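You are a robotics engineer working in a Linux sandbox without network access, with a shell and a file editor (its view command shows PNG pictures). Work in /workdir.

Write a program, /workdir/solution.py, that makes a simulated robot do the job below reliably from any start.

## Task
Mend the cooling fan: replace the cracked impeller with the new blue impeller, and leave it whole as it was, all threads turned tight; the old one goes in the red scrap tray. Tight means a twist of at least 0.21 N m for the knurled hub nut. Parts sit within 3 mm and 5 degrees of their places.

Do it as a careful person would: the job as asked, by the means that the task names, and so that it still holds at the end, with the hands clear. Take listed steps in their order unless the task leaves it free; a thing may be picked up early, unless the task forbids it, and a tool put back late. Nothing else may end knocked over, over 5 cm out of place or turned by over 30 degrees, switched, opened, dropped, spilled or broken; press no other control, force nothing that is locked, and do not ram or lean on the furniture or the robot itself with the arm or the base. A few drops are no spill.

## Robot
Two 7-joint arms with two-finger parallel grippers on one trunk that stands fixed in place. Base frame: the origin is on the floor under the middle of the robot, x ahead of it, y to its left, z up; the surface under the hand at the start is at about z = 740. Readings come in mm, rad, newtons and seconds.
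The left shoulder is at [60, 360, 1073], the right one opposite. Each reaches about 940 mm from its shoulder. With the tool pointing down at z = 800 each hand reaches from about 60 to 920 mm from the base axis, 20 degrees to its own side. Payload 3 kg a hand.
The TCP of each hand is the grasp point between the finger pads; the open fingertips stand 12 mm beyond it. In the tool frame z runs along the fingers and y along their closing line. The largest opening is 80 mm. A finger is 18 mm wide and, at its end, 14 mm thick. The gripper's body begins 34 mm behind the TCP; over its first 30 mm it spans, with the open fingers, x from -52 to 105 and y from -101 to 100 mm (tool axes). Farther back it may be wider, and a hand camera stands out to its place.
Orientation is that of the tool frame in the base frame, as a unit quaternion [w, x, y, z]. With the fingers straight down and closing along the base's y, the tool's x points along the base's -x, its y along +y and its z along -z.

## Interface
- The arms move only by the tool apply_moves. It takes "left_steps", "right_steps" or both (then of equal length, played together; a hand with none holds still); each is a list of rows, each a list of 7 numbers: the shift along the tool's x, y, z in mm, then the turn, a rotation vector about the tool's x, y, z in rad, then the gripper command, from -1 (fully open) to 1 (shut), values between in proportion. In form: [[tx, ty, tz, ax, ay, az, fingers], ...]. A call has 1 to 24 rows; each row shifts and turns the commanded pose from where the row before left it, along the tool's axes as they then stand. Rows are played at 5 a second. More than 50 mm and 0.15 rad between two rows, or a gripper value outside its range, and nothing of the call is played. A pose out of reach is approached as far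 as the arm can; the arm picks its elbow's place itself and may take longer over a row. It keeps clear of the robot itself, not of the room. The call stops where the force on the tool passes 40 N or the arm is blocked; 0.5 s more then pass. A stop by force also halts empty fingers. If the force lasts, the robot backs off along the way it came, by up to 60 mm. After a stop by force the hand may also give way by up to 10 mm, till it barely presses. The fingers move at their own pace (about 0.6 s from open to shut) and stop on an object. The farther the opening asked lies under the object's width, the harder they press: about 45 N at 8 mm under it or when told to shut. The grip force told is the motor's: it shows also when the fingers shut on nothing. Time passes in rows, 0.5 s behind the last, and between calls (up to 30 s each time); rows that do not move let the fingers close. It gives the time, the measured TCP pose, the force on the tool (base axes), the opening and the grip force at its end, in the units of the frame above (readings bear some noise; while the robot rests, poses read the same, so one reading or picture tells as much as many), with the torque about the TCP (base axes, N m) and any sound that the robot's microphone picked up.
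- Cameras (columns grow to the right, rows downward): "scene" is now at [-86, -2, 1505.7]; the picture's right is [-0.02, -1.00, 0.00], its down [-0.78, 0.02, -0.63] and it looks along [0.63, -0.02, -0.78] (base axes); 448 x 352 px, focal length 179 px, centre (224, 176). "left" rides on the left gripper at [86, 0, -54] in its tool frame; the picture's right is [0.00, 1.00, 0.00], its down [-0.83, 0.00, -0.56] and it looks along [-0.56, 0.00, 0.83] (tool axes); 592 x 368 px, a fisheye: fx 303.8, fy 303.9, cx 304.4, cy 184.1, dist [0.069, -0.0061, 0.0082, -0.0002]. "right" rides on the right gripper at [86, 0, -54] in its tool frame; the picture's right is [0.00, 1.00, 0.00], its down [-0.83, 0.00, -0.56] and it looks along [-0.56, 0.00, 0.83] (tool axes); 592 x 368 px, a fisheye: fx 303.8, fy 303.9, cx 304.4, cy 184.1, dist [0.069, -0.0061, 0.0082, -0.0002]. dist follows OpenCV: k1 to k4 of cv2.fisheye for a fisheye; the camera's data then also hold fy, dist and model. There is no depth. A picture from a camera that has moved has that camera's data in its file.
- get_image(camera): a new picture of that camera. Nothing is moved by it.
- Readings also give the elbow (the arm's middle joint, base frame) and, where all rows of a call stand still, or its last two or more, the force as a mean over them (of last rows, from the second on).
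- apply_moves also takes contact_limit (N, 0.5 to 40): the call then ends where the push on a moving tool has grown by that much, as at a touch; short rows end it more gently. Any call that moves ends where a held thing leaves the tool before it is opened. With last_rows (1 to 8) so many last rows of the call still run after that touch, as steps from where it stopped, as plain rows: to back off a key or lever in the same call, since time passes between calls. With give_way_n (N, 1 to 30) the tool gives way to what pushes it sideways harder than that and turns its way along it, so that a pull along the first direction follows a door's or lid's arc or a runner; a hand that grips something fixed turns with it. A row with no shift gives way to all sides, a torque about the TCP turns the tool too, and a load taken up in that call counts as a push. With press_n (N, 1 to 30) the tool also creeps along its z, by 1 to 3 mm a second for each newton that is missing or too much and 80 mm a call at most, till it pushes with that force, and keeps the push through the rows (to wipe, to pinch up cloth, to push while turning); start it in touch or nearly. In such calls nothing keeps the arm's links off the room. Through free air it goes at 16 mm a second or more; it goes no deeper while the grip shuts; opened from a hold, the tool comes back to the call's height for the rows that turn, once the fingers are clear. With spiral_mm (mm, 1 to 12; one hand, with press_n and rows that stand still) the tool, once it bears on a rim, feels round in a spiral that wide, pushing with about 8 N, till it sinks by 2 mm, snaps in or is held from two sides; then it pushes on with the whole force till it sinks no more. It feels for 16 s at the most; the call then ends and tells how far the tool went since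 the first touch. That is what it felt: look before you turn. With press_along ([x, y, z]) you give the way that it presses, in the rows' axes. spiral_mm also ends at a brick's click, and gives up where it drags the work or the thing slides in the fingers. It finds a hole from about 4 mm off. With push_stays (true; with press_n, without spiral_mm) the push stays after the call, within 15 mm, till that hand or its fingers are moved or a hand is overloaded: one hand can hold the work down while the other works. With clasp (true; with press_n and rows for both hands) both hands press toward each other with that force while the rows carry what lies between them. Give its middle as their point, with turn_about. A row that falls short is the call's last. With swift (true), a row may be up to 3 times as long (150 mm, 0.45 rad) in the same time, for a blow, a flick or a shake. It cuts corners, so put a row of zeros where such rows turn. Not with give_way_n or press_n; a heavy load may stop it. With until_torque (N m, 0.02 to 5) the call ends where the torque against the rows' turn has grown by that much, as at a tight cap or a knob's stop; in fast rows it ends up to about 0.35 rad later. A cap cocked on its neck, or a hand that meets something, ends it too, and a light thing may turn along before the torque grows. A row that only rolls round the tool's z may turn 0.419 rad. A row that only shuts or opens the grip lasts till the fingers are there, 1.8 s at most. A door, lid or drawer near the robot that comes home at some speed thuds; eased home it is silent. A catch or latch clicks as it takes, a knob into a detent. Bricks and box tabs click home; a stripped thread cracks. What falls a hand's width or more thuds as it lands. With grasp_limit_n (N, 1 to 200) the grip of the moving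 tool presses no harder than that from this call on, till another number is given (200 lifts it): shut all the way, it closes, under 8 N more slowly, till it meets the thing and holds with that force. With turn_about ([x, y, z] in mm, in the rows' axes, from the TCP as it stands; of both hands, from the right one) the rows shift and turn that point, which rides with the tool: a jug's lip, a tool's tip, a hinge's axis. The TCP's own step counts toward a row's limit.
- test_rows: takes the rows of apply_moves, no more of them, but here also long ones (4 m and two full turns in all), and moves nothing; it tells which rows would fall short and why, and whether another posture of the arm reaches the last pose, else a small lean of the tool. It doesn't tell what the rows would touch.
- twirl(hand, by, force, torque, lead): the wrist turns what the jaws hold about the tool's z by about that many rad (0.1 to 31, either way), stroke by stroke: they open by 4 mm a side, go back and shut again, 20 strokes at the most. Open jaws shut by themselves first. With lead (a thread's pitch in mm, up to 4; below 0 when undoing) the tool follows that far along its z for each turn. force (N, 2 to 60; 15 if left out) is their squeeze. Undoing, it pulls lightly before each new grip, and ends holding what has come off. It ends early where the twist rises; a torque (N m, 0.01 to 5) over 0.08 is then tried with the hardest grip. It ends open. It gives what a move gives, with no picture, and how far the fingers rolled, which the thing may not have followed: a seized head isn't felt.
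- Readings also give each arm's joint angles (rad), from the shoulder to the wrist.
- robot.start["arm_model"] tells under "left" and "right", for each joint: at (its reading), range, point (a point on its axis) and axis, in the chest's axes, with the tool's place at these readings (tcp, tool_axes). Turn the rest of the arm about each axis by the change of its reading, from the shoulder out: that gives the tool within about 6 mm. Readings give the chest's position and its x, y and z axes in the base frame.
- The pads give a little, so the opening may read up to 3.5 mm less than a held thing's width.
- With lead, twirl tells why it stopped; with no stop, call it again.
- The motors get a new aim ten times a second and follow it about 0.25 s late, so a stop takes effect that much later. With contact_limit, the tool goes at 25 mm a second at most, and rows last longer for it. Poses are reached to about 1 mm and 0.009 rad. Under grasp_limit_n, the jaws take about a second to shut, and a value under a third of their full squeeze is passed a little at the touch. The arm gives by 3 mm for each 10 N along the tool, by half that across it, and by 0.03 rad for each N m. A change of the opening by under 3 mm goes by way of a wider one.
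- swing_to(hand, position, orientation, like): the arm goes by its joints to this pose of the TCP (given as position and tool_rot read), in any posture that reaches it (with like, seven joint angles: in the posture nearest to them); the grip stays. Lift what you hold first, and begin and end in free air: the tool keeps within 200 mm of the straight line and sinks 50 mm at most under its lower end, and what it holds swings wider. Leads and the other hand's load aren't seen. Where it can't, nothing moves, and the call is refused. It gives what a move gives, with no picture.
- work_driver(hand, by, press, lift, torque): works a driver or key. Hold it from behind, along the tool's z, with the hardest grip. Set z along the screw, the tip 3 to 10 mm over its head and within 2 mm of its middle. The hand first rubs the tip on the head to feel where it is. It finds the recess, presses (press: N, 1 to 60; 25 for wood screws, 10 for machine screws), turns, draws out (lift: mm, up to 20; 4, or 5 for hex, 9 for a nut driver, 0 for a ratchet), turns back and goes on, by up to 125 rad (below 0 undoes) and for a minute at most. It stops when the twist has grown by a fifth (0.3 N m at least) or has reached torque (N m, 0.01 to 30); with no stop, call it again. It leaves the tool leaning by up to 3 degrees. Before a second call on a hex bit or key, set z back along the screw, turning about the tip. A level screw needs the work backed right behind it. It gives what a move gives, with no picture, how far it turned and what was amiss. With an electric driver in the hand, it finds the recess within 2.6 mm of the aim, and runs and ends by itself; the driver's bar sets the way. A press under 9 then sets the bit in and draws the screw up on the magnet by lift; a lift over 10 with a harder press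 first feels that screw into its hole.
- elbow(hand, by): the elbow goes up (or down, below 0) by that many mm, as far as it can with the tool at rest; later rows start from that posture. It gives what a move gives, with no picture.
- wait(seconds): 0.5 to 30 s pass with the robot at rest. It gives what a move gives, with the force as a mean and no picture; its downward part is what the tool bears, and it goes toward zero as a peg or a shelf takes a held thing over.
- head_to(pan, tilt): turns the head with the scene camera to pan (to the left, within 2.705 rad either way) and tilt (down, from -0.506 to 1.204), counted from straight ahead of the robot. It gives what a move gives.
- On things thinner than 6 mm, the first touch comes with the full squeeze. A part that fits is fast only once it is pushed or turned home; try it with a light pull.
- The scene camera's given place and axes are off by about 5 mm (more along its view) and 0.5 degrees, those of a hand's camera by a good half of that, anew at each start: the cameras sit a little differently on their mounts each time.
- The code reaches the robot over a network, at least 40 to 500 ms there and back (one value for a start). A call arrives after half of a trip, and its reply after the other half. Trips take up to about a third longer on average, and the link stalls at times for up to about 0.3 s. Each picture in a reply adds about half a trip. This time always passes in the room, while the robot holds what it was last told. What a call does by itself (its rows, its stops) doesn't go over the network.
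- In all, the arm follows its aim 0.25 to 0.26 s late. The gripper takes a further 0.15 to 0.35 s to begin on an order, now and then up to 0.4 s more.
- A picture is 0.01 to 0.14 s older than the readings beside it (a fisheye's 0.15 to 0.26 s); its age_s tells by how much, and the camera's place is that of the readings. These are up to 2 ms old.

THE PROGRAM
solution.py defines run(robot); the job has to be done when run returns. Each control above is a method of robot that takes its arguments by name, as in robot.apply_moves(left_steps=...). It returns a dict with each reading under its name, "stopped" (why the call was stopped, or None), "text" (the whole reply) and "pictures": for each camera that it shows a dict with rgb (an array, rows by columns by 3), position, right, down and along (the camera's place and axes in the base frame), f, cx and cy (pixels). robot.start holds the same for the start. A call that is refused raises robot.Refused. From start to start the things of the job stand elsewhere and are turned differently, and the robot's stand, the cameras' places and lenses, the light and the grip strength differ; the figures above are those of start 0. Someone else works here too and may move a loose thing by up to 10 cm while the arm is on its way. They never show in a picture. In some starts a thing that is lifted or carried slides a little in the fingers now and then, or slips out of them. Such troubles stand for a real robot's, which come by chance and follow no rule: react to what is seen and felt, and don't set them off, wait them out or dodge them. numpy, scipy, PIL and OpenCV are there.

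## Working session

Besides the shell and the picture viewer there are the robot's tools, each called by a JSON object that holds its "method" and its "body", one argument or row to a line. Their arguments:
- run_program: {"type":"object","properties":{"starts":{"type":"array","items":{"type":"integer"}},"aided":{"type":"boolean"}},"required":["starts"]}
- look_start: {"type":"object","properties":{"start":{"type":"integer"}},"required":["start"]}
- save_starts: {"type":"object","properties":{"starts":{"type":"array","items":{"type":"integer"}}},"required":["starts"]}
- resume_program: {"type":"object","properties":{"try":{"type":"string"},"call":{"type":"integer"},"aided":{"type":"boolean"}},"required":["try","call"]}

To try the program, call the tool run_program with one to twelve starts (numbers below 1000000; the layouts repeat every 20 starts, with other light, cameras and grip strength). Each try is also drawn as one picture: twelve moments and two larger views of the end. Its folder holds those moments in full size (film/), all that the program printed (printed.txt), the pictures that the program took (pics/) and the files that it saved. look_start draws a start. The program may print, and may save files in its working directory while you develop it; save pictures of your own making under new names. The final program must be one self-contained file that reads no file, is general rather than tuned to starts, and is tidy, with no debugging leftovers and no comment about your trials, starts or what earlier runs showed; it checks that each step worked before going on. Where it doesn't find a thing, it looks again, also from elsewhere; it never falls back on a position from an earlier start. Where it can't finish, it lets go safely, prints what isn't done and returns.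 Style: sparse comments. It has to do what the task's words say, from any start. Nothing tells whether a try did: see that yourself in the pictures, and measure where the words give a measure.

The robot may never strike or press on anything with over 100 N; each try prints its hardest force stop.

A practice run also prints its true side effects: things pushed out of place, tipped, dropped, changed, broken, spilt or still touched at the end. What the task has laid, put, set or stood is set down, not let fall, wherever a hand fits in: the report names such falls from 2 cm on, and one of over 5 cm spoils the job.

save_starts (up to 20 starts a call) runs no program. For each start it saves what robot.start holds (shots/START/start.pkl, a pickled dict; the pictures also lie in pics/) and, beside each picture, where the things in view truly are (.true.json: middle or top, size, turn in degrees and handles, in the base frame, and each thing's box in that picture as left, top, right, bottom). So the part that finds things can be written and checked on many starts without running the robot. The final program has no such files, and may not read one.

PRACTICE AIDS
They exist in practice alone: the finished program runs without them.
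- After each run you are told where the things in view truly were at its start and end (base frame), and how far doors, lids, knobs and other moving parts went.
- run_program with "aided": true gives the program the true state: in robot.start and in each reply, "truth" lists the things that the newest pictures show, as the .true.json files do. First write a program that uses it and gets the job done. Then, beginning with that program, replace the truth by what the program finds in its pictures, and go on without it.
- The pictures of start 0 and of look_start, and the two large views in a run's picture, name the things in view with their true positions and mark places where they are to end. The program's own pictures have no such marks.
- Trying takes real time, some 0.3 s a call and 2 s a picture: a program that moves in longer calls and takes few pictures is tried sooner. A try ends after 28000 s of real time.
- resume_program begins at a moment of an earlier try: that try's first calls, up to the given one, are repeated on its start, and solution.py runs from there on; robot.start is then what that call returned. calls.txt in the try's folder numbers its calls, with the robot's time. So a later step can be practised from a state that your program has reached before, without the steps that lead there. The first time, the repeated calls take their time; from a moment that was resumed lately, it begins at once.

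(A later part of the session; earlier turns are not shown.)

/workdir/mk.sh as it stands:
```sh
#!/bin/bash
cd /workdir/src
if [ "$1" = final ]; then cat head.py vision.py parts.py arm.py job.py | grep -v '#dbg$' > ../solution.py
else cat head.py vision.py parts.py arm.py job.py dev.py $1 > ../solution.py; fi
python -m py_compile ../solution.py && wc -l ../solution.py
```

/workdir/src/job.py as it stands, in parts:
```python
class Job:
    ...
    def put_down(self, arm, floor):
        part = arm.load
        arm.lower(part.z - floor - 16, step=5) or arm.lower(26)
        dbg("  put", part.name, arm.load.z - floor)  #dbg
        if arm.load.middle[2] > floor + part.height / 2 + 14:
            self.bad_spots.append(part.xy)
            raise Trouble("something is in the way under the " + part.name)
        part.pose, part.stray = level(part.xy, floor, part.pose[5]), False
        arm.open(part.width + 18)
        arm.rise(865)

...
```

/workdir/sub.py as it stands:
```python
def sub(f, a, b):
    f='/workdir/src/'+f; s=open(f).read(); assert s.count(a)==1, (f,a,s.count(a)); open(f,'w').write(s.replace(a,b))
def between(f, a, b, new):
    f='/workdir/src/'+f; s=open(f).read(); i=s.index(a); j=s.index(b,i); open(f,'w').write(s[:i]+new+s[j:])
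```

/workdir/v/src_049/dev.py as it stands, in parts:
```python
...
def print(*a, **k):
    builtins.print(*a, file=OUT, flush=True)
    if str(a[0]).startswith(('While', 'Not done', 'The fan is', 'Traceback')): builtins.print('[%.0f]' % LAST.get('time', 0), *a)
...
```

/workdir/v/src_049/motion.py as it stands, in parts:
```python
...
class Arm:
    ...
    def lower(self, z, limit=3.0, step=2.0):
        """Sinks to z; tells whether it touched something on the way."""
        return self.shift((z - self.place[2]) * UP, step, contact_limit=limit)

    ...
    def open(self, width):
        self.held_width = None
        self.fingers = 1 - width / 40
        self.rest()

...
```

```bash
cd /workdir && ./mk.sh final && cp solution.py v/final_051.py && rm -rf v/src_051 && cp -r src v/src_051 && grep -c "dbg\|truth\|pickle" solution.py
```

```text
1130 ../solution.py
0
```

{"method": "run_program", "body": {
  "starts": [86,87,88,89,90,91,92,93,94,95,96,97]
}}

```text
start 86: the program ran to its end; ended at 581 s after 404 calls; force stops 0; side effects: none; picture: runs/051_start86/film.png
truly, at the start (base frame, mm): fan housing middle [613.0, 60.0, 770.0], turned -89.0 degrees; blue impeller middle [677.0, 285.0, 756.0], turned 143.0 degrees; knurled hub nut middle [613.0, 60.0, 795.0], turned -89.0 degrees; finger guard middle [613.0, 60.0, 808.0], turned -89.0 degrees; cracked impeller middle [613.0, 60.0, 772.0], turned -89.0 degrees; red scrap tray top [618.0, -231.0, 744.0], turned -68.0 degrees; red scrap tray middle [618.0, -231.0, 754.0], turned -68.0 degrees; leaflet middle [928.0, -18.0, 873.0], turned -89.0 degrees
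truly, at the end (base frame, mm): fan housing middle [609.0, 62.0, 770.0], turned -92.0 degrees; blue impeller middle [609.0, 63.0, 772.0], turned 125.0 degrees; knurled hub nut middle [609.0, 62.0, 795.0], turned 102.0 degrees; finger guard middle [609.0, 62.0, 808.0], turned -91.0 degrees; cracked impeller middle [619.0, -231.0, 760.0], turned -89.0 degrees; red scrap tray top [618.0, -231.0, 744.0], turned -68.0 degrees; red scrap tray middle [618.0, -231.0, 754.0], turned -68.0 degrees
The fan is mended.

start 87: the program ran to its end; ended at 622 s after 436 calls; force stops 1, the hardest at 40 N; side effects: none; picture: runs/051_start87/film.png
truly, at the start (base frame, mm): fan housing middle [617.0, -36.0, 770.0], turned -91.0 degrees; blue impeller middle [479.0, 182.0, 756.0], turned -78.0 degrees; knurled hub nut middle [617.0, -36.0, 795.0], turned -91.0 degrees; finger guard middle [617.0, -36.0, 808.0], turned -91.0 degrees; cracked impeller middle [617.0, -36.0, 772.0], turned -91.0 degrees; red scrap tray top [504.0, -273.0, 744.0], turned -99.0 degrees; red scrap tray middle [504.0, -273.0, 754.0], turned -99.0 degrees; leaflet middle [873.0, -66.0, 873.0], turned -84.0 degrees
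truly, at the end (base frame, mm): fan housing middle [607.0, -34.0, 770.0], turned -92.0 degrees; blue impeller middle [607.0, -34.0, 772.0], turned -92.0 degrees; knurled hub nut middle [607.0, -34.0, 795.0], turned -62.0 degrees; finger guard middle [607.0, -34.0, 808.0], turned -92.0 degrees; cracked impeller middle [503.0, -273.0, 760.0], turned -88.0 degrees; red scrap tray top [504.0, -273.0, 744.0], turned -99.0 degrees; red scrap tray middle [504.0, -273.0, 754.0], turned -99.0 degrees
The fan is mended.

start 88: the program ran to its end; ended at 547 s after 378 calls; force stops 0; side effects: none; picture: runs/051_start88/film.png
truly, at the start (base frame, mm): fan housing middle [499.0, 31.0, 770.0], turned -56.0 degrees; blue impeller middle [561.0, 265.0, 756.0], turned 178.0 degrees; knurled hub nut middle [499.0, 31.0, 795.0], turned -56.0 degrees; finger guard middle [499.0, 31.0, 808.0], turned -56.0 degrees; cracked impeller middle [499.0, 31.0, 772.0], turned -56.0 degrees; red scrap tray top [556.0, -217.0, 744.0], turned -102.0 degrees; red scrap tray middle [556.0, -217.0, 754.0], turned -102.0 degrees; leaflet middle [824.0, 77.0, 873.0], turned -88.0 degrees; green parts bin middle [905.0, -440.0, 777.0], turned -87.0 degrees
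truly, at the end (base frame, mm): fan housing middle [483.0, 36.0, 770.0], turned -64.0 degrees; blue impeller middle [483.0, 36.0, 772.0], turned 79.0 degrees; knurled hub nut middle [483.0, 36.0, 795.0], turned -116.0 degrees; finger guard middle [483.0, 36.0, 808.0], turned -64.0 degrees; cracked impeller middle [556.0, -216.0, 760.0], turned -55.0 degrees; red scrap tray top [556.0, -217.0, 744.0], turned -102.0 degrees; red scrap tray middle [556.0, -217.0, 754.0], turned -102.0 degrees
The fan is mended.

start 89: the program ran to its end; ended at 559 s after 364 calls; force stops 0; side effects: none; picture: runs/051_start89/film.png
truly, at the start (base frame, mm): fan housing middle [654.0, 33.0, 770.0], turned -109.0 degrees; blue impeller middle [583.0, 275.0, 756.0], turned -39.0 degrees; knurled hub nut middle [654.0, 33.0, 795.0], turned -109.0 degrees; finger guard middle [654.0, 33.0, 808.0], turned -109.0 degrees; cracked impeller middle [654.0, 33.0, 772.0], turned -109.0 degrees; red scrap tray top [547.0, -220.0, 744.0], turned -115.0 degrees; red scrap tray middle [547.0, -220.0, 754.0], turned -115.0 degrees
truly, at the end (base frame, mm): fan housing middle [645.0, 37.0, 770.0], turned -114.0 degrees; blue impeller middle [645.0, 37.0, 772.0], turned -113.0 degrees; knurled hub nut middle [645.0, 37.0, 795.0], turned -142.0 degrees; finger guard middle [645.0, 37.0, 808.0], turned -114.0 degrees; cracked impeller middle [546.0, -218.0, 760.0], turned -109.0 degrees; red scrap tray top [547.0, -220.0, 744.0], turned -115.0 degrees; red scrap tray middle [547.0, -220.0, 754.0], turned -115.0 degrees
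The fan is mended.

start 90: the program ran to its end; ended at 567 s after 390 calls; force stops 0; side effects: none; picture: runs/051_start90/film.png
truly, at the start (base frame, mm): fan housing middle [628.0, 72.0, 770.0], turned -119.0 degrees; blue impeller middle [566.0, 321.0, 756.0], turned 129.0 degrees; knurled hub nut middle [628.0, 72.0, 795.0], turned -119.0 degrees; finger guard middle [628.0, 72.0, 808.0], turned -119.0 degrees; cracked impeller middle [628.0, 72.0, 772.0], turned -119.0 degrees; red scrap tray top [553.0, -215.0, 744.0], turned -52.0 degrees; red scrap tray middle [553.0, -215.0, 754.0], turned -52.0 degrees; leaflet middle [897.0, 52.0, 873.0], turned -80.0 degrees
truly, at the end (base frame, mm): fan housing middle [624.0, 76.0, 770.0], turned -121.0 degrees; blue impeller middle [624.0, 75.0, 772.0], turned 167.0 degrees; knurled hub nut middle [624.0, 76.0, 795.0], turned 106.0 degrees; finger guard middle [624.0, 76.0, 808.0], turned -122.0 degrees; cracked impeller middle [551.0, -216.0, 760.0], turned -120.0 degrees; red scrap tray top [553.0, -215.0, 744.0], turned -52.0 degrees; red scrap tray middle [553.0, -215.0, 754.0], turned -52.0 degrees
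The fan is mended.

start 91: the program ran to its end; ended at 579 s after 352 calls; force stops 0; side effects: none; picture: runs/051_start91/film.png
truly, at the start (base frame, mm): fan housing middle [572.0, -119.0, 770.0], turned -114.0 degrees; blue impeller middle [585.0, 125.0, 756.0], turned -147.0 degrees; knurled hub nut middle [572.0, -119.0, 795.0], turned -114.0 degrees; finger guard middle [572.0, -119.0, 808.0], turned -114.0 degrees; cracked impeller middle [572.0, -119.0, 772.0], turned -114.0 degrees; red scrap tray top [567.0, -378.0, 744.0], turned -99.0 degrees; red scrap tray middle [567.0, -378.0, 754.0], turned -99.0 degrees
truly, at the end (base frame, mm): fan housing middle [567.0, -119.0, 770.0], turned -115.0 degrees; blue impeller middle [567.0, -118.0, 772.0], turned 100.0 degrees; knurled hub nut middle [567.0, -119.0, 795.0], turned 12.0 degrees; finger guard middle [567.0, -119.0, 808.0], turned -116.0 degrees; cracked impeller middle [566.0, -377.0, 760.0], turned -112.0 degrees; red scrap tray top [567.0, -378.0, 744.0], turned -99.0 degrees; red scrap tray middle [567.0, -378.0, 754.0], turned -99.0 degrees
The fan is mended.

start 92: the program ran to its end; ended at 567 s after 381 calls; force stops 0; side effects: none; picture: runs/051_start92/film.png
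truly, at the start (base frame, mm): fan housing middle [653.0, 37.0, 770.0], turned -70.0 degrees; blue impeller middle [636.0, 260.0, 756.0], turned 175.0 degrees; knurled hub nut middle [653.0, 37.0, 795.0], turned -70.0 degrees; finger guard middle [653.0, 37.0, 808.0], turned -70.0 degrees; cracked impeller middle [653.0, 37.0, 772.0], turned -70.0 degrees; red scrap tray top [636.0, -240.0, 744.0], turned -96.0 degrees; red scrap tray middle [636.0, -240.0, 754.0], turned -96.0 degrees; leaflet middle [894.0, -55.0, 873.0], turned -86.0 degrees
truly, at the end (base frame, mm): fan housing middle [649.0, 40.0, 770.0], turned -73.0 degrees; blue impeller middle [649.0, 40.0, 772.0], turned 71.0 degrees; knurled hub nut middle [649.0, 40.0, 795.0], turned 163.0 degrees; finger guard middle [649.0, 40.0, 808.0], turned -74.0 degrees; cracked impeller middle [635.0, -239.0, 760.0], turned -71.0 degrees; red scrap tray top [636.0, -240.0, 744.0], turned -96.0 degrees; red scrap tray middle [636.0, -240.0, 754.0], turned -96.0 degrees
The fan is mended.

start 93: the program ran to its end; ended at 561 s after 394 calls; force stops 0; side effects: none; picture: runs/051_start93/film.png
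truly, at the start (base frame, mm): fan housing middle [612.0, -16.0, 770.0], turned -73.0 degrees; blue impeller middle [400.0, 93.0, 756.0], turned -13.0 degrees; knurled hub nut middle [612.0, -16.0, 795.0], turned -73.0 degrees; finger guard middle [612.0, -16.0, 808.0], turned -73.0 degrees; cracked impeller middle [612.0, -16.0, 772.0], turned -73.0 degrees; red scrap tray top [606.0, -282.0, 744.0], turned -65.0 degrees; red scrap tray middle [606.0, -282.0, 754.0], turned -65.0 degrees; leaflet middle [864.0, 5.0, 873.0], turned -93.0 degrees
truly, at the end (base frame, mm): fan housing middle [611.0, -19.0, 770.0], turned -73.0 degrees; blue impeller middle [612.0, -18.0, 772.0], turned -1.0 degrees; knurled hub nut middle [611.0, -19.0, 795.0], turned -80.0 degrees; finger guard middle [611.0, -19.0, 808.0], turned -73.0 degrees; cracked impeller middle [603.0, -283.0, 760.0], turned -71.0 degrees; red scrap tray top [606.0, -282.0, 744.0], turned -65.0 degrees; red scrap tray middle [606.0, -282.0, 754.0], turned -65.0 degrees
The fan is mended.

start 94: the program ran to its end; ended at 710 s after 487 calls; force stops 0; side effects: none; picture: runs/051_start94/film.png
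truly, at the start (base frame, mm): fan housing middle [747.0, -117.0, 770.0], turned -74.0 degrees; blue impeller middle [763.0, 113.0, 756.0], turned -180.0 degrees; knurled hub nut middle [747.0, -117.0, 795.0], turned -74.0 degrees; finger guard middle [747.0, -117.0, 808.0], turned -74.0 degrees; cracked impeller middle [748.0, -117.0, 772.0], turned -74.0 degrees; red scrap tray top [610.0, -348.0, 744.0], turned -86.0 degrees; red scrap tray middle [610.0, -348.0, 754.0], turned -86.0 degrees
truly, at the end (base frame, mm): fan housing middle [750.0, -115.0, 770.0], turned -77.0 degrees; blue impeller middle [750.0, -116.0, 772.0], turned -149.0 degrees; knurled hub nut middle [750.0, -115.0, 795.0], turned -52.0 degrees; finger guard middle [750.0, -115.0, 808.0], turned -76.0 degrees; cracked impeller middle [610.0, -349.0, 760.0], turned -74.0 degrees; red scrap tray top [610.0, -348.0, 744.0], turned -86.0 degrees; red scrap tray middle [610.0, -348.0, 754.0], turned -86.0 degrees
While trying to put the blue impeller on the shaft: the blue impeller slipped out of the left hand
While trying to put the blue impeller on the shaft: the blue impeller isn't under the hand
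The fan is mended.

start 95: the program ran to its end; ended at 592 s after 402 calls; force stops 0; side effects: none; picture: runs/051_start95/film.png
truly, at the start (base frame, mm): fan housing middle [560.0, 54.0, 770.0], turned -81.0 degrees; blue impeller middle [631.0, 276.0, 756.0], turned -96.0 degrees; knurled hub nut middle [560.0, 54.0, 795.0], turned -81.0 degrees; finger guard middle [560.0, 54.0, 808.0], turned -81.0 degrees; cracked impeller middle [560.0, 54.0, 772.0], turned -81.0 degrees; red scrap tray top [679.0, -244.0, 744.0], turned -95.0 degrees; red scrap tray middle [679.0, -244.0, 754.0], turned -95.0 degrees
truly, at the end (base frame, mm): fan housing middle [554.0, 56.0, 770.0], turned -86.0 degrees; blue impeller middle [554.0, 57.0, 772.0], turned -86.0 degrees; knurled hub nut middle [554.0, 56.0, 795.0], turned -145.0 degrees; finger guard middle [554.0, 56.0, 808.0], turned -85.0 degrees; cracked impeller middle [680.0, -244.0, 760.0], turned -80.0 degrees; red scrap tray top [679.0, -244.0, 744.0], turned -95.0 degrees; red scrap tray middle [679.0, -244.0, 754.0], turned -95.0 degrees
The fan is mended.

start 96: the program ran to its end; ended at 655 s after 374 calls; force stops 0; side effects: none; picture: runs/051_start96/film.png
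truly, at the start (base frame, mm): fan housing middle [599.0, 13.0, 770.0], turned -46.0 degrees; blue impeller middle [611.0, 286.0, 756.0], turned 90.0 degrees; knurled hub nut middle [599.0, 13.0, 795.0], turned -46.0 degrees; finger guard middle [599.0, 13.0, 808.0], turned -46.0 degrees; cracked impeller middle [599.0, 13.0, 772.0], turned -46.0 degrees; red scrap tray top [622.0, -249.0, 744.0], turned -56.0 degrees; red scrap tray middle [622.0, -249.0, 754.0], turned -56.0 degrees
truly, at the end (base frame, mm): fan housing middle [595.0, 19.0, 770.0], turned -49.0 degrees; blue impeller middle [595.0, 19.0, 772.0], turned 95.0 degrees; knurled hub nut middle [595.0, 19.0, 795.0], turned 175.0 degrees; finger guard middle [595.0, 19.0, 808.0], turned -49.0 degrees; cracked impeller middle [621.0, -249.0, 760.0], turned -51.0 degrees; red scrap tray top [622.0, -250.0, 744.0], turned -56.0 degrees; red scrap tray middle [622.0, -250.0, 754.0], turned -56.0 degrees
The fan is mended.

start 97: the program ran to its end; ended at 651 s after 420 calls; force stops 0; side effects: none; picture: runs/051_start97/film.png
truly, at the start (base frame, mm): fan housing middle [568.0, -49.0, 770.0], turned -69.0 degrees; blue impeller middle [632.0, 222.0, 756.0], turned 30.0 degrees; knurled hub nut middle [568.0, -49.0, 795.0], turned -69.0 degrees; finger guard middle [568.0, -49.0, 808.0], turned -69.0 degrees; cracked impeller middle [568.0, -49.0, 772.0], turned -69.0 degrees; red scrap tray top [610.0, -277.0, 744.0], turned -91.0 degrees; red scrap tray middle [610.0, -277.0, 754.0], turned -91.0 degrees; leaflet middle [900.0, -116.0, 873.0], turned -98.0 degrees
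truly, at the end (base frame, mm): fan housing middle [572.0, -53.0, 770.0], turned -70.0 degrees; blue impeller middle [573.0, -53.0, 772.0], turned -69.0 degrees; knurled hub nut middle [572.0, -53.0, 795.0], turned -13.0 degrees; finger guard middle [572.0, -53.0, 808.0], turned -70.0 degrees; cracked impeller middle [611.0, -278.0, 760.0], turned -68.0 degrees; red scrap tray top [610.0, -277.0, 744.0], turned -91.0 degrees; red scrap tray middle [610.0, -277.0, 754.0], turned -91.0 degrees
While trying to put the blue impeller on the shaft: the blue impeller isn't under the hand
The fan is mended.
```

```bash
cd /workdir && grep -v "apply_moves$\|get_image$" runs/051_start87/calls.txt | head; python - <<'E'
import cv2, glob, numpy as np
tiles=[]
for s in range(86,98):
    im=cv2.imread(f'runs/051_start{s}/film.png'); a=im[700:960,200:520]
    fs=sorted(glob.glob(f'runs/051_start{s}/pics/*.png'))
    b=cv2.resize(cv2.imread(fs[-1]),(418,260)); cv2.putText(b,str(s),(5,22),0,0.7,(0,255,255),2); tiles.append(b)
cv2.imwrite('v/end051.png',np.vstack([np.hstack(tiles[i:i+3]) for i in range(0,12,3)]))
E
```

```text
31 42.6 s swing_to
436 621.8 s swing_to
```

View /workdir/v/end051.png

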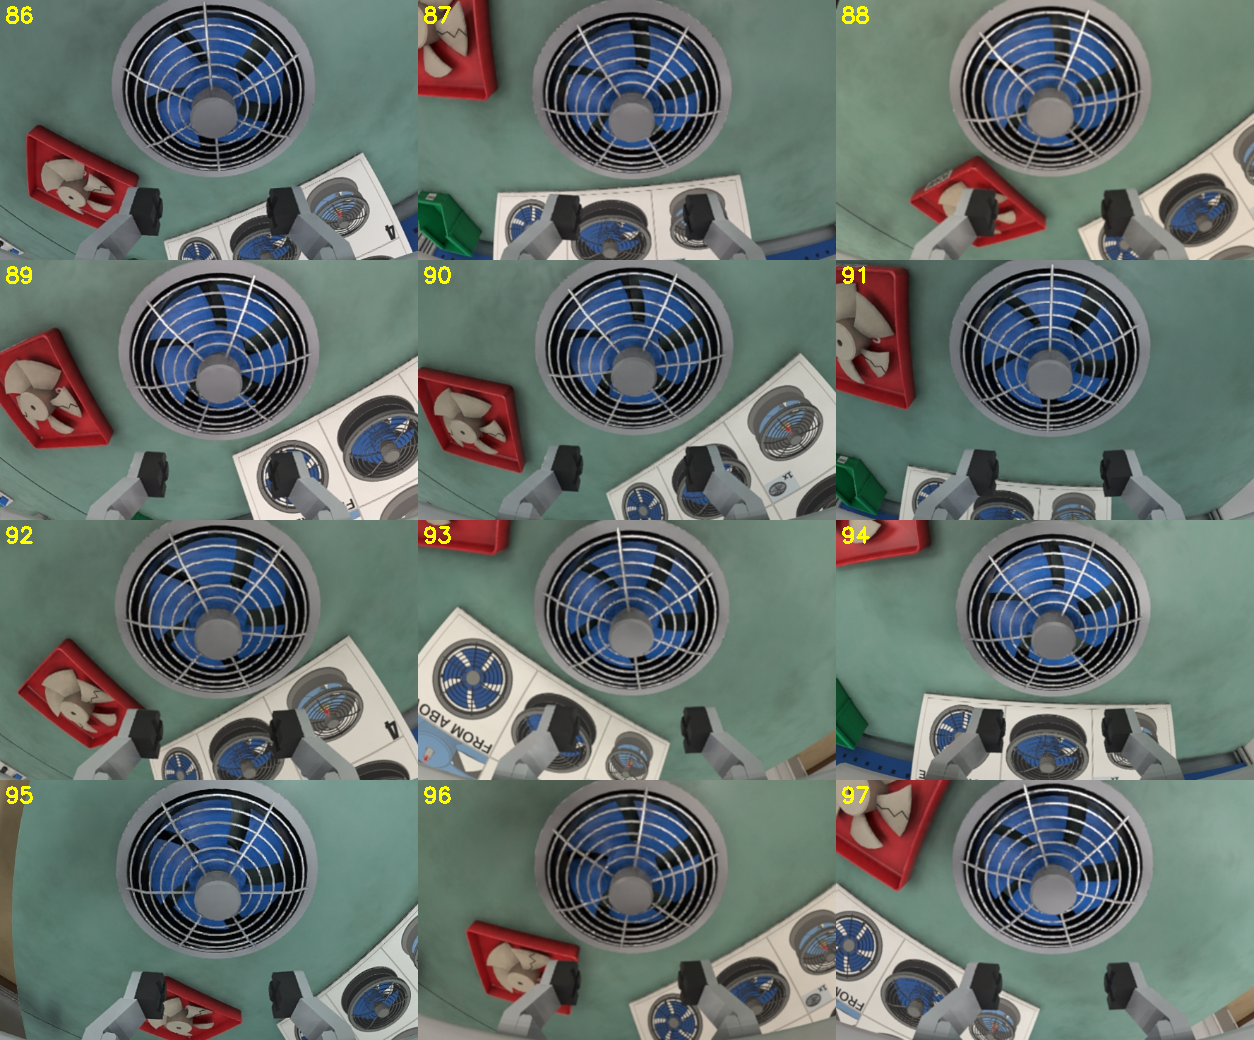

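```bash
cd /workdir && cat > solution.py <<'E'
def run(robot):
    print("\n".join(l for l in robot.start["text"].split("\n") if not l.startswith(("chest", "head")) and "joint" not in l and "elbow" not in l))
E
python - <<'E'
import glob,os,json
print([os.path.basename(f)[:-4] for f in sorted(glob.glob('/workdir/runs/051_start87/pics/*.png'))])
L=[l.split() for l in open('/workdir/runs/051_start87/calls.txt')]
print([(l[0],l[1]) for l in L if l[-1]=='get_image'])
E
```

```text
['000_left', '000_right', '000_scene', '003_scene', '007_left', '010_left', '014_left', '017_left', '021_left', '024_left', '028_left', '031_left', '040_right', '043_right', '047_right', '050_right', '054_right', '058_right', '061_right', '067_right', '075_right', '102_right', '103_scene', '113_right', '116_right', '122_right', '128_right', '134_right', '143_right', '149_right', '158_right', '164_right', '172_right', '185_right', '202_right', '203_scene', '212_right', '215_right', '220_right', '227_right', '230_right', '237_right', '240_right', '243_right', '246_right', '254_right', '261_right', '269_right', '276_right', '284_right', '291_right', '298_right', '305_right', '308_right', '311_right', '316_right', '323_right', '328_right', '335_right', '343_right', '349_right', '352_right', '363_right', '372_right', '378_right', '383_right', '389_right', '394_right', '399_right', '405_right', '410_right', '444_right', '447_right', '450_right', '457_right', '463_right', '469_right', '477_right']
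[('3', '4.6'), ('6', '9.7'), ('9', '12.3'), ('12', '15.4'), ('15', '17.4'), ('18', '22.4'), ('21', '24.8'), ('24', '29.9'), ('27', '31.9'), ('34', '46.7'), ('37', '49.4'), ('40', '51.5'), ('43', '56.5'), ('46', '58.4'), ('49', '63.4'), ('52', '65.4'), ('57', '74.9'), ('64', '85.4'), ('86', '121.1'), ('87', '122.2'), ('95', '138.9'), ('98', '140.8'), ('103', '147.0'), ('108', '158.3'), ('113', '169.9'), ('121', '183.1'), ('126', '194.6'), ('134', '208.3'), ('139', '219.3'), ('146', '232.6'), ('158', '251.8'), ('173', '272.7'), ('174', '272.9'), ('182', '291.6'), ('185', '294.8'), ('190', '299.3'), ('196', '308.0'), ('199', '311.6'), ('206', '322.6'), ('208', '323.8'), ('211', '327.0'), ('214', '330.1'), ('222', '336.5'), ('228', '346.0'), ('236', '353.8'), ('243', '359.4'), ('250', '365.2'), ('257', '370.9'), ('264', '376.8'), ('270', '388.5'), ('273', '390.7'), ('276', '393.9'), ('281', '398.0'), ('287', '408.4'), ('292', '417.5'), ('299', '422.8'), ('306', '428.2'), ('312', '433.0'), ('315', '435.1'), ('325', '452.3'), ('334', '467.0'), ('339', '478.2'), ('344', '489.7'), ('349', '500.9'), ('354', '511.7'), ('359', '523.6'), ('364', '535.0'), ('369', '542.7'), ('402', '576.7'), ('405', '579.8'), ('408', '583.5'), ('414', '588.4'), ('420', '597.9'), ('426', '603.8'), ('434', '615.5')]
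```

{"method": "resume_program", "body": {
  "try": "051_start87",
  "call": 435
}}

```text
start 87: the program ran to its end; ended at 619 s after 0 calls; force stops 1, the hardest at 40 N; side effects: none; picture: runs/052_start87/film.png
truly, at the start (base frame, mm): fan housing middle [617.0, -36.0, 770.0], turned -91.0 degrees; blue impeller middle [479.0, 182.0, 756.0], turned -78.0 degrees; knurled hub nut middle [617.0, -36.0, 795.0], turned -91.0 degrees; finger guard middle [617.0, -36.0, 808.0], turned -91.0 degrees; cracked impeller middle [617.0, -36.0, 772.0], turned -91.0 degrees; red scrap tray top [504.0, -273.0, 744.0], turned -99.0 degrees; red scrap tray middle [504.0, -273.0, 754.0], turned -99.0 degrees; leaflet middle [873.0, -66.0, 873.0], turned -84.0 degrees
truly, at the end (base frame, mm): fan housing middle [607.0, -34.0, 770.0], turned -92.0 degrees; blue impeller middle [607.0, -34.0, 772.0], turned -92.0 degrees; knurled hub nut middle [607.0, -34.0, 795.0], turned -62.0 degrees; finger guard middle [607.0, -34.0, 808.0], turned -92.0 degrees; cracked impeller middle [503.0, -273.0, 760.0], turned -88.0 degrees; red scrap tray top [504.0, -273.0, 744.0], turned -99.0 degrees; red scrap tray middle [504.0, -273.0, 754.0], turned -99.0 degrees
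time: 618.7
left_position: [450.2, 460.7, 961.1]
left_tool_rot: [-0.003, -0.002, 1.0, 0.001]
left_wrist_force: [0.9, 0.2, -0.1]
left_ft_torque: [-0.04, 0.02, 0.01]
left_grip_width: 0.0
left_grip_force: 27.5
right_position: [447.9, -461.7, 961.4]
right_tool_rot: [0.003, -0.003, 1.0, 0.002]
right_wrist_force: [0.8, -0.1, 0.4]
right_ft_torque: [0.02, 0.04, 0.0]
right_grip_width: 53.0
right_grip_force: 0.1
stops so far: 1, the hardest at 40 N
```

```bash
cd /workdir && cat > solution.py <<'E'
def run(robot):
    print("; ".join(l for l in robot.start["text"].split("\n") if not l.startswith(("chest", "head")) and "joint" not in l and "elbow" not in l and "rot" not in l and "torque" not in l))
E
sed -n '60,87p' runs/051_start87/calls.txt | awk '{printf "%s:%s ", $1,$2}'
```

```text
60:82.8 61:83.7 62:84.5 63:85.3 64:85.4 65:87.6 66:89.4 67:90.8 68:96.3 69:97.3 70:99.1 71:99.9 72:102.3 73:103.3 74:105.0 75:105.8 76:106.6 77:107.5 78:108.5 79:109.3 80:111.3 81:116.7 82:117.8 83:119.2 84:120.2 85:121.0 86:121.1 87:122.2 
```

{"method": "resume_program", "body": {
  "try": "051_start87",
  "call": 205
}}

```text
start 87: the program ran to its end; ended at 323 s after 0 calls; force stops 1, the hardest at 40 N; side effects: none; picture: runs/053_start87/film.png
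truly, at the start (base frame, mm): fan housing middle [617.0, -36.0, 770.0], turned -91.0 degrees; blue impeller middle [479.0, 182.0, 756.0], turned -78.0 degrees; knurled hub nut middle [617.0, -36.0, 795.0], turned -91.0 degrees; finger guard middle [617.0, -36.0, 808.0], turned -91.0 degrees; cracked impeller middle [617.0, -36.0, 772.0], turned -91.0 degrees; red scrap tray top [504.0, -273.0, 744.0], turned -99.0 degrees; red scrap tray middle [504.0, -273.0, 754.0], turned -99.0 degrees; leaflet middle [873.0, -66.0, 873.0], turned -84.0 degrees
truly, at the end (base frame, mm): fan housing middle [611.0, -35.0, 770.0], turned -89.0 degrees; blue impeller middle [479.0, 182.0, 756.0], turned -78.0 degrees; knurled hub nut middle [354.0, -196.0, 747.0], turned 114.0 degrees; finger guard middle [391.0, -50.0, 758.0], turned -91.0 degrees; cracked impeller middle [503.0, -273.0, 760.0], turned -88.0 degrees; red scrap tray top [504.0, -273.0, 744.0], turned -99.0 degrees; red scrap tray middle [504.0, -273.0, 754.0], turned -99.0 degrees; leaflet middle [873.0, -66.0, 873.0], turned -84.0 degrees
time: 322.5; left_position: [450.3, 460.9, 961.1]; left_wrist_force: [0.9, 0.1, -0.1]; left_mean force: [-0.31, 0.14, 0.09]; left_grip_width: 0.0; left_grip_force: 28.1; right_position: [484.0, -271.7, 867.3]; right_wrist_force: [0.1, 1.3, -0.1]; right_mean force: [-0.19, 0.25, -0.05]; right_grip_width: 69.6; right_grip_force: 0.2; stops so far: 1, the hardest at 40 N
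```

{"method": "resume_program", "body": {
  "try": "051_start87",
  "call": 85
}}

```text
start 87: the program ran to its end; ended at 121 s after 0 calls; force stops 0; side effects: fr guard is still touched; picture: runs/054_start87/film.png
truly, at the start (base frame, mm): fan housing middle [617.0, -36.0, 770.0], turned -91.0 degrees; blue impeller middle [479.0, 182.0, 756.0], turned -78.0 degrees; knurled hub nut middle [617.0, -36.0, 795.0], turned -91.0 degrees; finger guard middle [617.0, -36.0, 808.0], turned -91.0 degrees; cracked impeller middle [617.0, -36.0, 772.0], turned -91.0 degrees; red scrap tray top [504.0, -273.0, 744.0], turned -99.0 degrees; red scrap tray middle [504.0, -273.0, 754.0], turned -99.0 degrees; leaflet middle [873.0, -66.0, 873.0], turned -84.0 degrees
truly, at the end (base frame, mm): fan housing middle [617.0, -36.0, 770.0], turned -90.0 degrees; blue impeller middle [479.0, 182.0, 756.0], turned -78.0 degrees; knurled hub nut middle [617.0, -36.0, 795.0], turned -90.0 degrees; finger guard middle [616.0, -35.0, 840.0], turned -90.0 degrees; cracked impeller middle [617.0, -36.0, 772.0], turned -90.0 degrees; red scrap tray top [504.0, -273.0, 744.0], turned -99.0 degrees; leaflet middle [873.0, -66.0, 873.0], turned -84.0 degrees; red scrap tray middle [504.0, -273.0, 754.0], turned -99.0 degrees
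time: 121.0; left_position: [450.3, 460.8, 961.1]; left_wrist_force: [0.9, 0.1, -0.1]; left_mean force: [-0.31, 0.14, 0.09]; left_grip_width: 0.0; left_grip_force: 28.1; right_position: [616.5, -35.5, 859.0]; right_wrist_force: [0.1, 1.3, -0.8]; right_mean force: [-0.19, 0.25, -0.79]; right_grip_width: 35.2; right_grip_force: 36.7
```

```bash
cd /workdir && sed -n '86,206p' runs/051_start87/calls.txt | awk '{printf "%s:%s%s ", $1,$2,($4=="get_image"?"(img)":"")}'
```

```text
86:121.1(img) 87:122.2(img) 88:124.1 89:127.3 90:130.1 91:131.1 92:132.6 93:138.0 94:138.8 95:138.9(img) 96:139.9 97:140.7 98:140.8(img) 99:142.5 100:144.9 101:146.1 102:146.9 103:147.0(img) 104:148.3 105:153.4 106:157.4 107:158.2 108:158.3(img) 109:159.5 110:165.2 111:169.0 112:169.8 113:169.9(img) 114:171.1 115:171.9 116:172.7 117:173.5 118:178.6 119:182.2 120:183.0 121:183.1(img) 122:184.2 123:189.9 124:193.7 125:194.5 126:194.6(img) 127:195.8 128:196.7 129:197.5 130:198.3 131:203.5 132:207.3 133:208.2 134:208.3(img) 135:209.5 136:214.6 137:218.4 138:219.2 139:219.3(img) 140:220.6 141:221.4 142:222.2 143:227.8 144:231.6 145:232.4 146:232.6(img) 147:233.7 148:234.5 149:239.9 150:241.1 151:242.3 152:243.7 153:244.9 154:246.2 155:247.0 156:250.9 157:251.7 158:251.8(img) 159:253.0 160:253.8 161:254.9 162:260.7 163:261.9 164:263.1 165:264.3 166:265.6 167:266.8 168:268.0 169:269.3 170:270.7 171:271.7 172:272.6 173:272.7(img) 174:272.9(img) 175:276.1 176:280.3 177:282.6 178:283.7 179:285.6 180:290.6 181:291.5 182:291.6(img) 183:293.9 184:294.7 185:294.8(img) 186:296.3 187:297.3 188:298.1 189:299.0 190:299.3(img) 191:301.9 192:303.8 193:305.2 194:307.1 195:307.9 196:308.0(img) 197:310.7 198:311.5 199:311.6(img) 200:315.3 201:318.2 202:319.5 203:320.9 204:321.7 205:322.5 206:322.6(img) 
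```

{"method": "resume_program", "body": {
  "try": "051_start87",
  "call": 172
}}

```text
start 87: the program ran to its end; ended at 273 s after 0 calls; force stops 1, the hardest at 40 N; side effects: fr nut is still touched; picture: runs/055_start87/film.png
truly, at the start (base frame, mm): fan housing middle [617.0, -36.0, 770.0], turned -91.0 degrees; blue impeller middle [479.0, 182.0, 756.0], turned -78.0 degrees; knurled hub nut middle [617.0, -36.0, 795.0], turned -91.0 degrees; finger guard middle [617.0, -36.0, 808.0], turned -91.0 degrees; cracked impeller middle [617.0, -36.0, 772.0], turned -91.0 degrees; red scrap tray top [504.0, -273.0, 744.0], turned -99.0 degrees; red scrap tray middle [504.0, -273.0, 754.0], turned -99.0 degrees; leaflet middle [873.0, -66.0, 873.0], turned -84.0 degrees
truly, at the end (base frame, mm): fan housing middle [611.0, -36.0, 770.0], turned -89.0 degrees; blue impeller middle [479.0, 182.0, 756.0], turned -78.0 degrees; knurled hub nut middle [611.0, -36.0, 828.0], turned 163.0 degrees; finger guard middle [391.0, -50.0, 758.0], turned -91.0 degrees; cracked impeller middle [611.0, -36.0, 772.0], turned -89.0 degrees; red scrap tray top [504.0, -273.0, 744.0], turned -99.0 degrees; leaflet middle [873.0, -66.0, 873.0], turned -84.0 degrees; red scrap tray middle [504.0, -273.0, 754.0], turned -99.0 degrees
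time: 272.6; left_position: [450.2, 460.9, 961.1]; left_wrist_force: [0.9, 0.1, -0.1]; left_mean force: [-0.31, 0.14, 0.09]; left_grip_width: 0.0; left_grip_force: 28.1; right_position: [610.6, -35.7, 834.3]; right_wrist_force: [0.1, 1.3, -0.6]; right_mean force: [-0.19, 0.26, -0.54]; right_grip_width: 27.0; right_grip_force: 36.2; stops so far: 1, the hardest at 40 N
```

{"method": "resume_program", "body": {
  "try": "051_start87",
  "call": 91
}}

```text
start 87: the program ran to its end; ended at 131 s after 0 calls; force stops 1, the hardest at 40 N; side effects: none; picture: runs/056_start87/film.png
truly, at the start (base frame, mm): fan housing middle [617.0, -36.0, 770.0], turned -91.0 degrees; blue impeller middle [479.0, 182.0, 756.0], turned -78.0 degrees; knurled hub nut middle [617.0, -36.0, 795.0], turned -91.0 degrees; finger guard middle [617.0, -36.0, 808.0], turned -91.0 degrees; cracked impeller middle [617.0, -36.0, 772.0], turned -91.0 degrees; red scrap tray top [504.0, -273.0, 744.0], turned -99.0 degrees; red scrap tray middle [504.0, -273.0, 754.0], turned -99.0 degrees; leaflet middle [873.0, -66.0, 873.0], turned -84.0 degrees
truly, at the end (base frame, mm): fan housing middle [617.0, -36.0, 770.0], turned -90.0 degrees; blue impeller middle [479.0, 182.0, 756.0], turned -78.0 degrees; knurled hub nut middle [617.0, -36.0, 795.0], turned -90.0 degrees; finger guard middle [391.0, -50.0, 758.0], turned -91.0 degrees; cracked impeller middle [617.0, -36.0, 772.0], turned -90.0 degrees; red scrap tray middle [504.0, -273.0, 754.0], turned -99.0 degrees
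time: 131.1; left_position: [450.2, 460.9, 961.1]; left_wrist_force: [0.9, 0.1, -0.1]; left_mean force: [-0.27, 0.13, 0.08]; left_grip_width: 0.0; left_grip_force: 28.1; right_position: [391.0, -49.8, 777.4]; right_wrist_force: [0.1, 1.3, -0.1]; right_mean force: [-0.19, 0.2, -0.14]; right_grip_width: 53.2; right_grip_force: 0.2; stops so far: 1, the hardest at 40 N
```

{"method": "resume_program", "body": {
  "try": "051_start87",
  "call": 90
}}

```text
start 87: the program ran to its end; ended at 130 s after 0 calls; force stops 1, the hardest at 40 N; side effects: fr guard is still touched; picture: runs/057_start87/film.png
truly, at the start (base frame, mm): fan housing middle [617.0, -36.0, 770.0], turned -91.0 degrees; blue impeller middle [479.0, 182.0, 756.0], turned -78.0 degrees; knurled hub nut middle [617.0, -36.0, 795.0], turned -91.0 degrees; finger guard middle [617.0, -36.0, 808.0], turned -91.0 degrees; cracked impeller middle [617.0, -36.0, 772.0], turned -91.0 degrees; red scrap tray top [504.0, -273.0, 744.0], turned -99.0 degrees; red scrap tray middle [504.0, -273.0, 754.0], turned -99.0 degrees; leaflet middle [873.0, -66.0, 873.0], turned -84.0 degrees
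truly, at the end (base frame, mm): fan housing middle [617.0, -36.0, 770.0], turned -90.0 degrees; blue impeller middle [479.0, 182.0, 756.0], turned -78.0 degrees; knurled hub nut middle [617.0, -36.0, 795.0], turned -90.0 degrees; finger guard middle [391.0, -50.0, 759.0], turned -91.0 degrees; cracked impeller middle [617.0, -36.0, 772.0], turned -90.0 degrees; red scrap tray middle [504.0, -273.0, 754.0], turned -99.0 degrees
time: 130.1; left_position: [450.3, 460.9, 961.1]; left_wrist_force: [0.9, 0.1, -0.1]; left_grip_width: 0.0; left_grip_force: 27.5; right_position: [391.0, -49.7, 777.3]; right_wrist_force: [1.1, 0.0, 0.0]; right_grip_width: 34.8; right_grip_force: 36.4; stops so far: 1, the hardest at 40 N; stopped in row 11 (right hand): the force on the tool passed its limit at 40 N (the readings are from after the stop); the commanded pose is now the measured one
```

```bash
cd /workdir && python - <<'E'
from sub import *
sub('job.py', 'step=5) or arm.lower(26)', 'step=5) or arm.lower(26, step=1.1)')
E
./mk.sh final && diff solution.py v/final_051.py; cp solution.py v/final_058.py
```

```text
1130 ../solution.py
711c711
<         arm.lower(part.z - floor - 16, step=5) or arm.lower(26, step=1.1)
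---
>         arm.lower(part.z - floor - 16, step=5) or arm.lower(26)
```

{"method": "run_program", "body": {
  "starts": [98,99,100,101,102,103,104,105,106,107]
}}

```text
start 98: the program ran to its end; ended at 754 s after 415 calls; force stops 0; side effects: none; picture: runs/058_start98/film.png
truly, at the start (base frame, mm): fan housing middle [622.0, -94.0, 770.0], turned -73.0 degrees; blue impeller middle [563.0, 144.0, 756.0], turned 75.0 degrees; knurled hub nut middle [622.0, -94.0, 795.0], turned -73.0 degrees; finger guard middle [622.0, -94.0, 808.0], turned -73.0 degrees; cracked impeller middle [622.0, -94.0, 772.0], turned -73.0 degrees; red scrap tray top [625.0, -392.0, 744.0], turned -63.0 degrees; red scrap tray middle [625.0, -392.0, 754.0], turned -63.0 degrees
truly, at the end (base frame, mm): fan housing middle [610.0, -95.0, 770.0], turned -74.0 degrees; blue impeller middle [610.0, -95.0, 772.0], turned 71.0 degrees; knurled hub nut middle [610.0, -95.0, 795.0], turned -17.0 degrees; finger guard middle [610.0, -95.0, 808.0], turned -73.0 degrees; cracked impeller middle [626.0, -393.0, 760.0], turned -71.0 degrees; red scrap tray top [625.0, -392.0, 744.0], turned -63.0 degrees; red scrap tray middle [625.0, -392.0, 754.0], turned -63.0 degrees
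While trying to screw the hub nut tight: the fingers missed the nut
The fan is mended.

start 99: the program ran to its end; ended at 658 s after 410 calls; force stops 0; side effects: none; picture: runs/058_start99/film.png
truly, at the start (base frame, mm): fan housing middle [758.0, 94.0, 770.0], turned -72.0 degrees; blue impeller middle [685.0, 325.0, 756.0], turned 145.0 degrees; knurled hub nut middle [758.0, 94.0, 795.0], turned -72.0 degrees; finger guard middle [758.0, 94.0, 808.0], turned -72.0 degrees; cracked impeller middle [758.0, 94.0, 772.0], turned -72.0 degrees; red scrap tray top [732.0, -189.0, 744.0], turned -67.0 degrees; red scrap tray middle [732.0, -189.0, 754.0], turned -67.0 degrees
truly, at the end (base frame, mm): fan housing middle [758.0, 94.0, 770.0], turned -73.0 degrees; blue impeller middle [758.0, 94.0, 772.0], turned 144.0 degrees; knurled hub nut middle [758.0, 94.0, 795.0], turned -94.0 degrees; finger guard middle [758.0, 94.0, 808.0], turned -72.0 degrees; cracked impeller middle [731.0, -188.0, 760.0], turned -75.0 degrees; red scrap tray top [732.0, -189.0, 744.0], turned -67.0 degrees; red scrap tray middle [732.0, -189.0, 754.0], turned -67.0 degrees
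While trying to put the cracked impeller in the tray: the views of the cracked impeller don't agree
The fan is mended.

start 100: the program ran to its end; ended at 814 s after 407 calls; force stops 0; side effects: none; picture: runs/058_start100/film.png
truly, at the start (base frame, mm): fan housing middle [479.0, 3.0, 770.0], turned -108.0 degrees; blue impeller middle [591.0, 336.0, 756.0], turned -85.0 degrees; knurled hub nut middle [479.0, 3.0, 795.0], turned -108.0 degrees; finger guard middle [479.0, 3.0, 808.0], turned -108.0 degrees; cracked impeller middle [479.0, 3.0, 772.0], turned -108.0 degrees; red scrap tray top [592.0, -272.0, 744.0], turned -99.0 degrees; red scrap tray middle [592.0, -272.0, 754.0], turned -99.0 degrees; leaflet middle [851.0, 11.0, 873.0], turned -80.0 degrees
truly, at the end (base frame, mm): fan housing middle [474.0, 5.0, 770.0], turned -107.0 degrees; blue impeller middle [473.0, 5.0, 772.0], turned -178.0 degrees; knurled hub nut middle [474.0, 5.0, 795.0], turned -81.0 degrees; finger guard middle [474.0, 5.0, 808.0], turned -106.0 degrees; cracked impeller middle [594.0, -271.0, 760.0], turned -106.0 degrees; red scrap tray top [592.0, -272.0, 744.0], turned -99.0 degrees; red scrap tray middle [592.0, -272.0, 754.0], turned -99.0 degrees
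The fan is mended.

start 101: the program ran to its end; ended at 680 s after 368 calls; force stops 0; side effects: none; picture: runs/058_start101/film.png
truly, at the start (base frame, mm): fan housing middle [540.0, 52.0, 770.0], turned -112.0 degrees; blue impeller middle [723.0, 278.0, 756.0], turned 86.0 degrees; knurled hub nut middle [540.0, 52.0, 795.0], turned -112.0 degrees; finger guard middle [540.0, 52.0, 808.0], turned -112.0 degrees; cracked impeller middle [540.0, 52.0, 772.0], turned -112.0 degrees; red scrap tray top [670.0, -254.0, 744.0], turned -91.0 degrees; red scrap tray middle [670.0, -254.0, 754.0], turned -91.0 degrees; leaflet middle [887.0, -75.0, 873.0], turned -90.0 degrees
truly, at the end (base frame, mm): fan housing middle [517.0, 57.0, 770.0], turned -115.0 degrees; blue impeller middle [517.0, 57.0, 772.0], turned 101.0 degrees; knurled hub nut middle [517.0, 57.0, 795.0], turned -152.0 degrees; finger guard middle [517.0, 57.0, 808.0], turned -115.0 degrees; cracked impeller middle [669.0, -254.0, 760.0], turned -104.0 degrees; red scrap tray top [670.0, -254.0, 744.0], turned -91.0 degrees; red scrap tray middle [670.0, -254.0, 754.0], turned -91.0 degrees
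The fan is mended.

start 102: the program ran to its end; ended at 620 s after 420 calls; force stops 0; side effects: none; picture: runs/058_start102/film.png
truly, at the start (base frame, mm): fan housing middle [640.0, 127.0, 770.0], turned -87.0 degrees; blue impeller middle [597.0, 376.0, 756.0], turned -12.0 degrees; knurled hub nut middle [640.0, 127.0, 795.0], turned -87.0 degrees; finger guard middle [640.0, 127.0, 808.0], turned -87.0 degrees; cracked impeller middle [640.0, 127.0, 772.0], turned -87.0 degrees; red scrap tray top [644.0, -137.0, 744.0], turned -115.0 degrees; red scrap tray middle [644.0, -137.0, 754.0], turned -115.0 degrees
truly, at the end (base frame, mm): fan housing middle [628.0, 124.0, 770.0], turned -91.0 degrees; blue impeller middle [628.0, 124.0, 772.0], turned -19.0 degrees; knurled hub nut middle [628.0, 124.0, 795.0], turned 143.0 degrees; finger guard middle [628.0, 124.0, 808.0], turned -91.0 degrees; cracked impeller middle [643.0, -138.0, 760.0], turned -87.0 degrees; red scrap tray top [644.0, -137.0, 744.0], turned -115.0 degrees; red scrap tray middle [644.0, -137.0, 754.0], turned -115.0 degrees
While trying to screw the hub nut tight: the fingers missed the nut
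The fan is mended.

start 103: the program ran to its end; ended at 608 s after 362 calls; force stops 0; side effects: none; picture: runs/058_start103/film.png
truly, at the start (base frame, mm): fan housing middle [615.0, -59.0, 770.0], turned -78.0 degrees; blue impeller middle [659.0, 188.0, 756.0], turned 98.0 degrees; knurled hub nut middle [615.0, -59.0, 795.0], turned -78.0 degrees; finger guard middle [615.0, -59.0, 808.0], turned -78.0 degrees; cracked impeller middle [615.0, -60.0, 772.0], turned -78.0 degrees; red scrap tray top [610.0, -312.0, 744.0], turned -103.0 degrees; red scrap tray middle [610.0, -312.0, 754.0], turned -103.0 degrees
truly, at the end (base frame, mm): fan housing middle [613.0, -65.0, 770.0], turned -79.0 degrees; blue impeller middle [613.0, -65.0, 772.0], turned 65.0 degrees; knurled hub nut middle [613.0, -65.0, 795.0], turned -14.0 degrees; finger guard middle [613.0, -65.0, 808.0], turned -79.0 degrees; cracked impeller middle [610.0, -311.0, 760.0], turned -76.0 degrees; red scrap tray top [610.0, -312.0, 744.0], turned -103.0 degrees; red scrap tray middle [610.0, -312.0, 754.0], turned -103.0 degrees
The fan is mended.

start 104: the program ran to its end; ended at 611 s after 369 calls; force stops 0; side effects: none; picture: runs/058_start104/film.png
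truly, at the start (base frame, mm): fan housing middle [685.0, -63.0, 770.0], turned -88.0 degrees; blue impeller middle [558.0, 191.0, 756.0], turned 23.0 degrees; knurled hub nut middle [685.0, -63.0, 795.0], turned -88.0 degrees; finger guard middle [685.0, -63.0, 808.0], turned -88.0 degrees; cracked impeller middle [685.0, -63.0, 772.0], turned -88.0 degrees; red scrap tray top [611.0, -308.0, 744.0], turned -89.0 degrees; red scrap tray middle [611.0, -308.0, 754.0], turned -89.0 degrees
truly, at the end (base frame, mm): fan housing middle [679.0, -64.0, 770.0], turned -89.0 degrees; blue impeller middle [679.0, -64.0, 772.0], turned -17.0 degrees; knurled hub nut middle [679.0, -64.0, 795.0], turned -47.0 degrees; finger guard middle [679.0, -64.0, 808.0], turned -88.0 degrees; cracked impeller middle [608.0, -308.0, 760.0], turned -87.0 degrees; red scrap tray top [611.0, -308.0, 744.0], turned -89.0 degrees; red scrap tray middle [611.0, -308.0, 754.0], turned -89.0 degrees
While trying to undo the hub nut: the nut slipped out of the right hand
The fan is mended.

start 105: the program ran to its end; ended at 596 s after 395 calls; force stops 0; side effects: none; picture: runs/058_start105/film.png
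truly, at the start (base frame, mm): fan housing middle [660.0, 50.0, 770.0], turned -103.0 degrees; blue impeller middle [691.0, 275.0, 756.0], turned -95.0 degrees; knurled hub nut middle [660.0, 50.0, 795.0], turned -103.0 degrees; finger guard middle [660.0, 50.0, 808.0], turned -103.0 degrees; cracked impeller middle [660.0, 50.0, 772.0], turned -103.0 degrees; red scrap tray top [631.0, -271.0, 744.0], turned -111.0 degrees; red scrap tray middle [631.0, -271.0, 754.0], turned -111.0 degrees
truly, at the end (base frame, mm): fan housing middle [650.0, 55.0, 770.0], turned -110.0 degrees; blue impeller middle [650.0, 55.0, 772.0], turned -110.0 degrees; knurled hub nut middle [650.0, 55.0, 795.0], turned 135.0 degrees; finger guard middle [650.0, 55.0, 808.0], turned -110.0 degrees; cracked impeller middle [632.0, -272.0, 760.0], turned -101.0 degrees; red scrap tray top [631.0, -271.0, 744.0], turned -111.0 degrees; red scrap tray middle [631.0, -271.0, 754.0], turned -111.0 degrees
The fan is mended.

start 106: the program ran to its end; ended at 659 s after 402 calls; force stops 0; side effects: none; picture: runs/058_start106/film.png
truly, at the start (base frame, mm): fan housing middle [613.0, 60.0, 770.0], turned -89.0 degrees; blue impeller middle [677.0, 285.0, 756.0], turned 143.0 degrees; knurled hub nut middle [613.0, 60.0, 795.0], turned -89.0 degrees; finger guard middle [613.0, 60.0, 808.0], turned -89.0 degrees; cracked impeller middle [613.0, 60.0, 772.0], turned -89.0 degrees; red scrap tray top [618.0, -231.0, 744.0], turned -68.0 degrees; red scrap tray middle [618.0, -231.0, 754.0], turned -68.0 degrees
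truly, at the end (base frame, mm): fan housing middle [606.0, 63.0, 770.0], turned -91.0 degrees; blue impeller middle [606.0, 63.0, 772.0], turned 126.0 degrees; knurled hub nut middle [606.0, 63.0, 795.0], turned 138.0 degrees; finger guard middle [606.0, 63.0, 808.0], turned -90.0 degrees; cracked impeller middle [620.0, -230.0, 760.0], turned -89.0 degrees; red scrap tray top [618.0, -231.0, 744.0], turned -68.0 degrees; red scrap tray middle [618.0, -231.0, 754.0], turned -68.0 degrees
While trying to clip the guard on: the guard slipped out of the left hand
The fan is mended.

start 107: the program ran to its end; ended at 648 s after 367 calls; force stops 0; side effects: none; picture: runs/058_start107/film.png
truly, at the start (base frame, mm): fan housing middle [617.0, -36.0, 770.0], turned -91.0 degrees; blue impeller middle [479.0, 182.0, 756.0], turned -78.0 degrees; knurled hub nut middle [617.0, -36.0, 795.0], turned -91.0 degrees; finger guard middle [617.0, -36.0, 808.0], turned -91.0 degrees; cracked impeller middle [617.0, -36.0, 772.0], turned -91.0 degrees; red scrap tray top [504.0, -273.0, 744.0], turned -99.0 degrees; red scrap tray middle [504.0, -273.0, 754.0], turned -99.0 degrees; leaflet middle [873.0, -66.0, 873.0], turned -84.0 degrees
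truly, at the end (base frame, mm): fan housing middle [616.0, -39.0, 770.0], turned -93.0 degrees; blue impeller middle [617.0, -39.0, 772.0], turned -93.0 degrees; knurled hub nut middle [616.0, -39.0, 795.0], turned -70.0 degrees; finger guard middle [616.0, -39.0, 808.0], turned -93.0 degrees; cracked impeller middle [504.0, -272.0, 760.0], turned -89.0 degrees; red scrap tray top [504.0, -273.0, 744.0], turned -99.0 degrees; red scrap tray middle [504.0, -273.0, 754.0], turned -99.0 degrees
The fan is mended.
```

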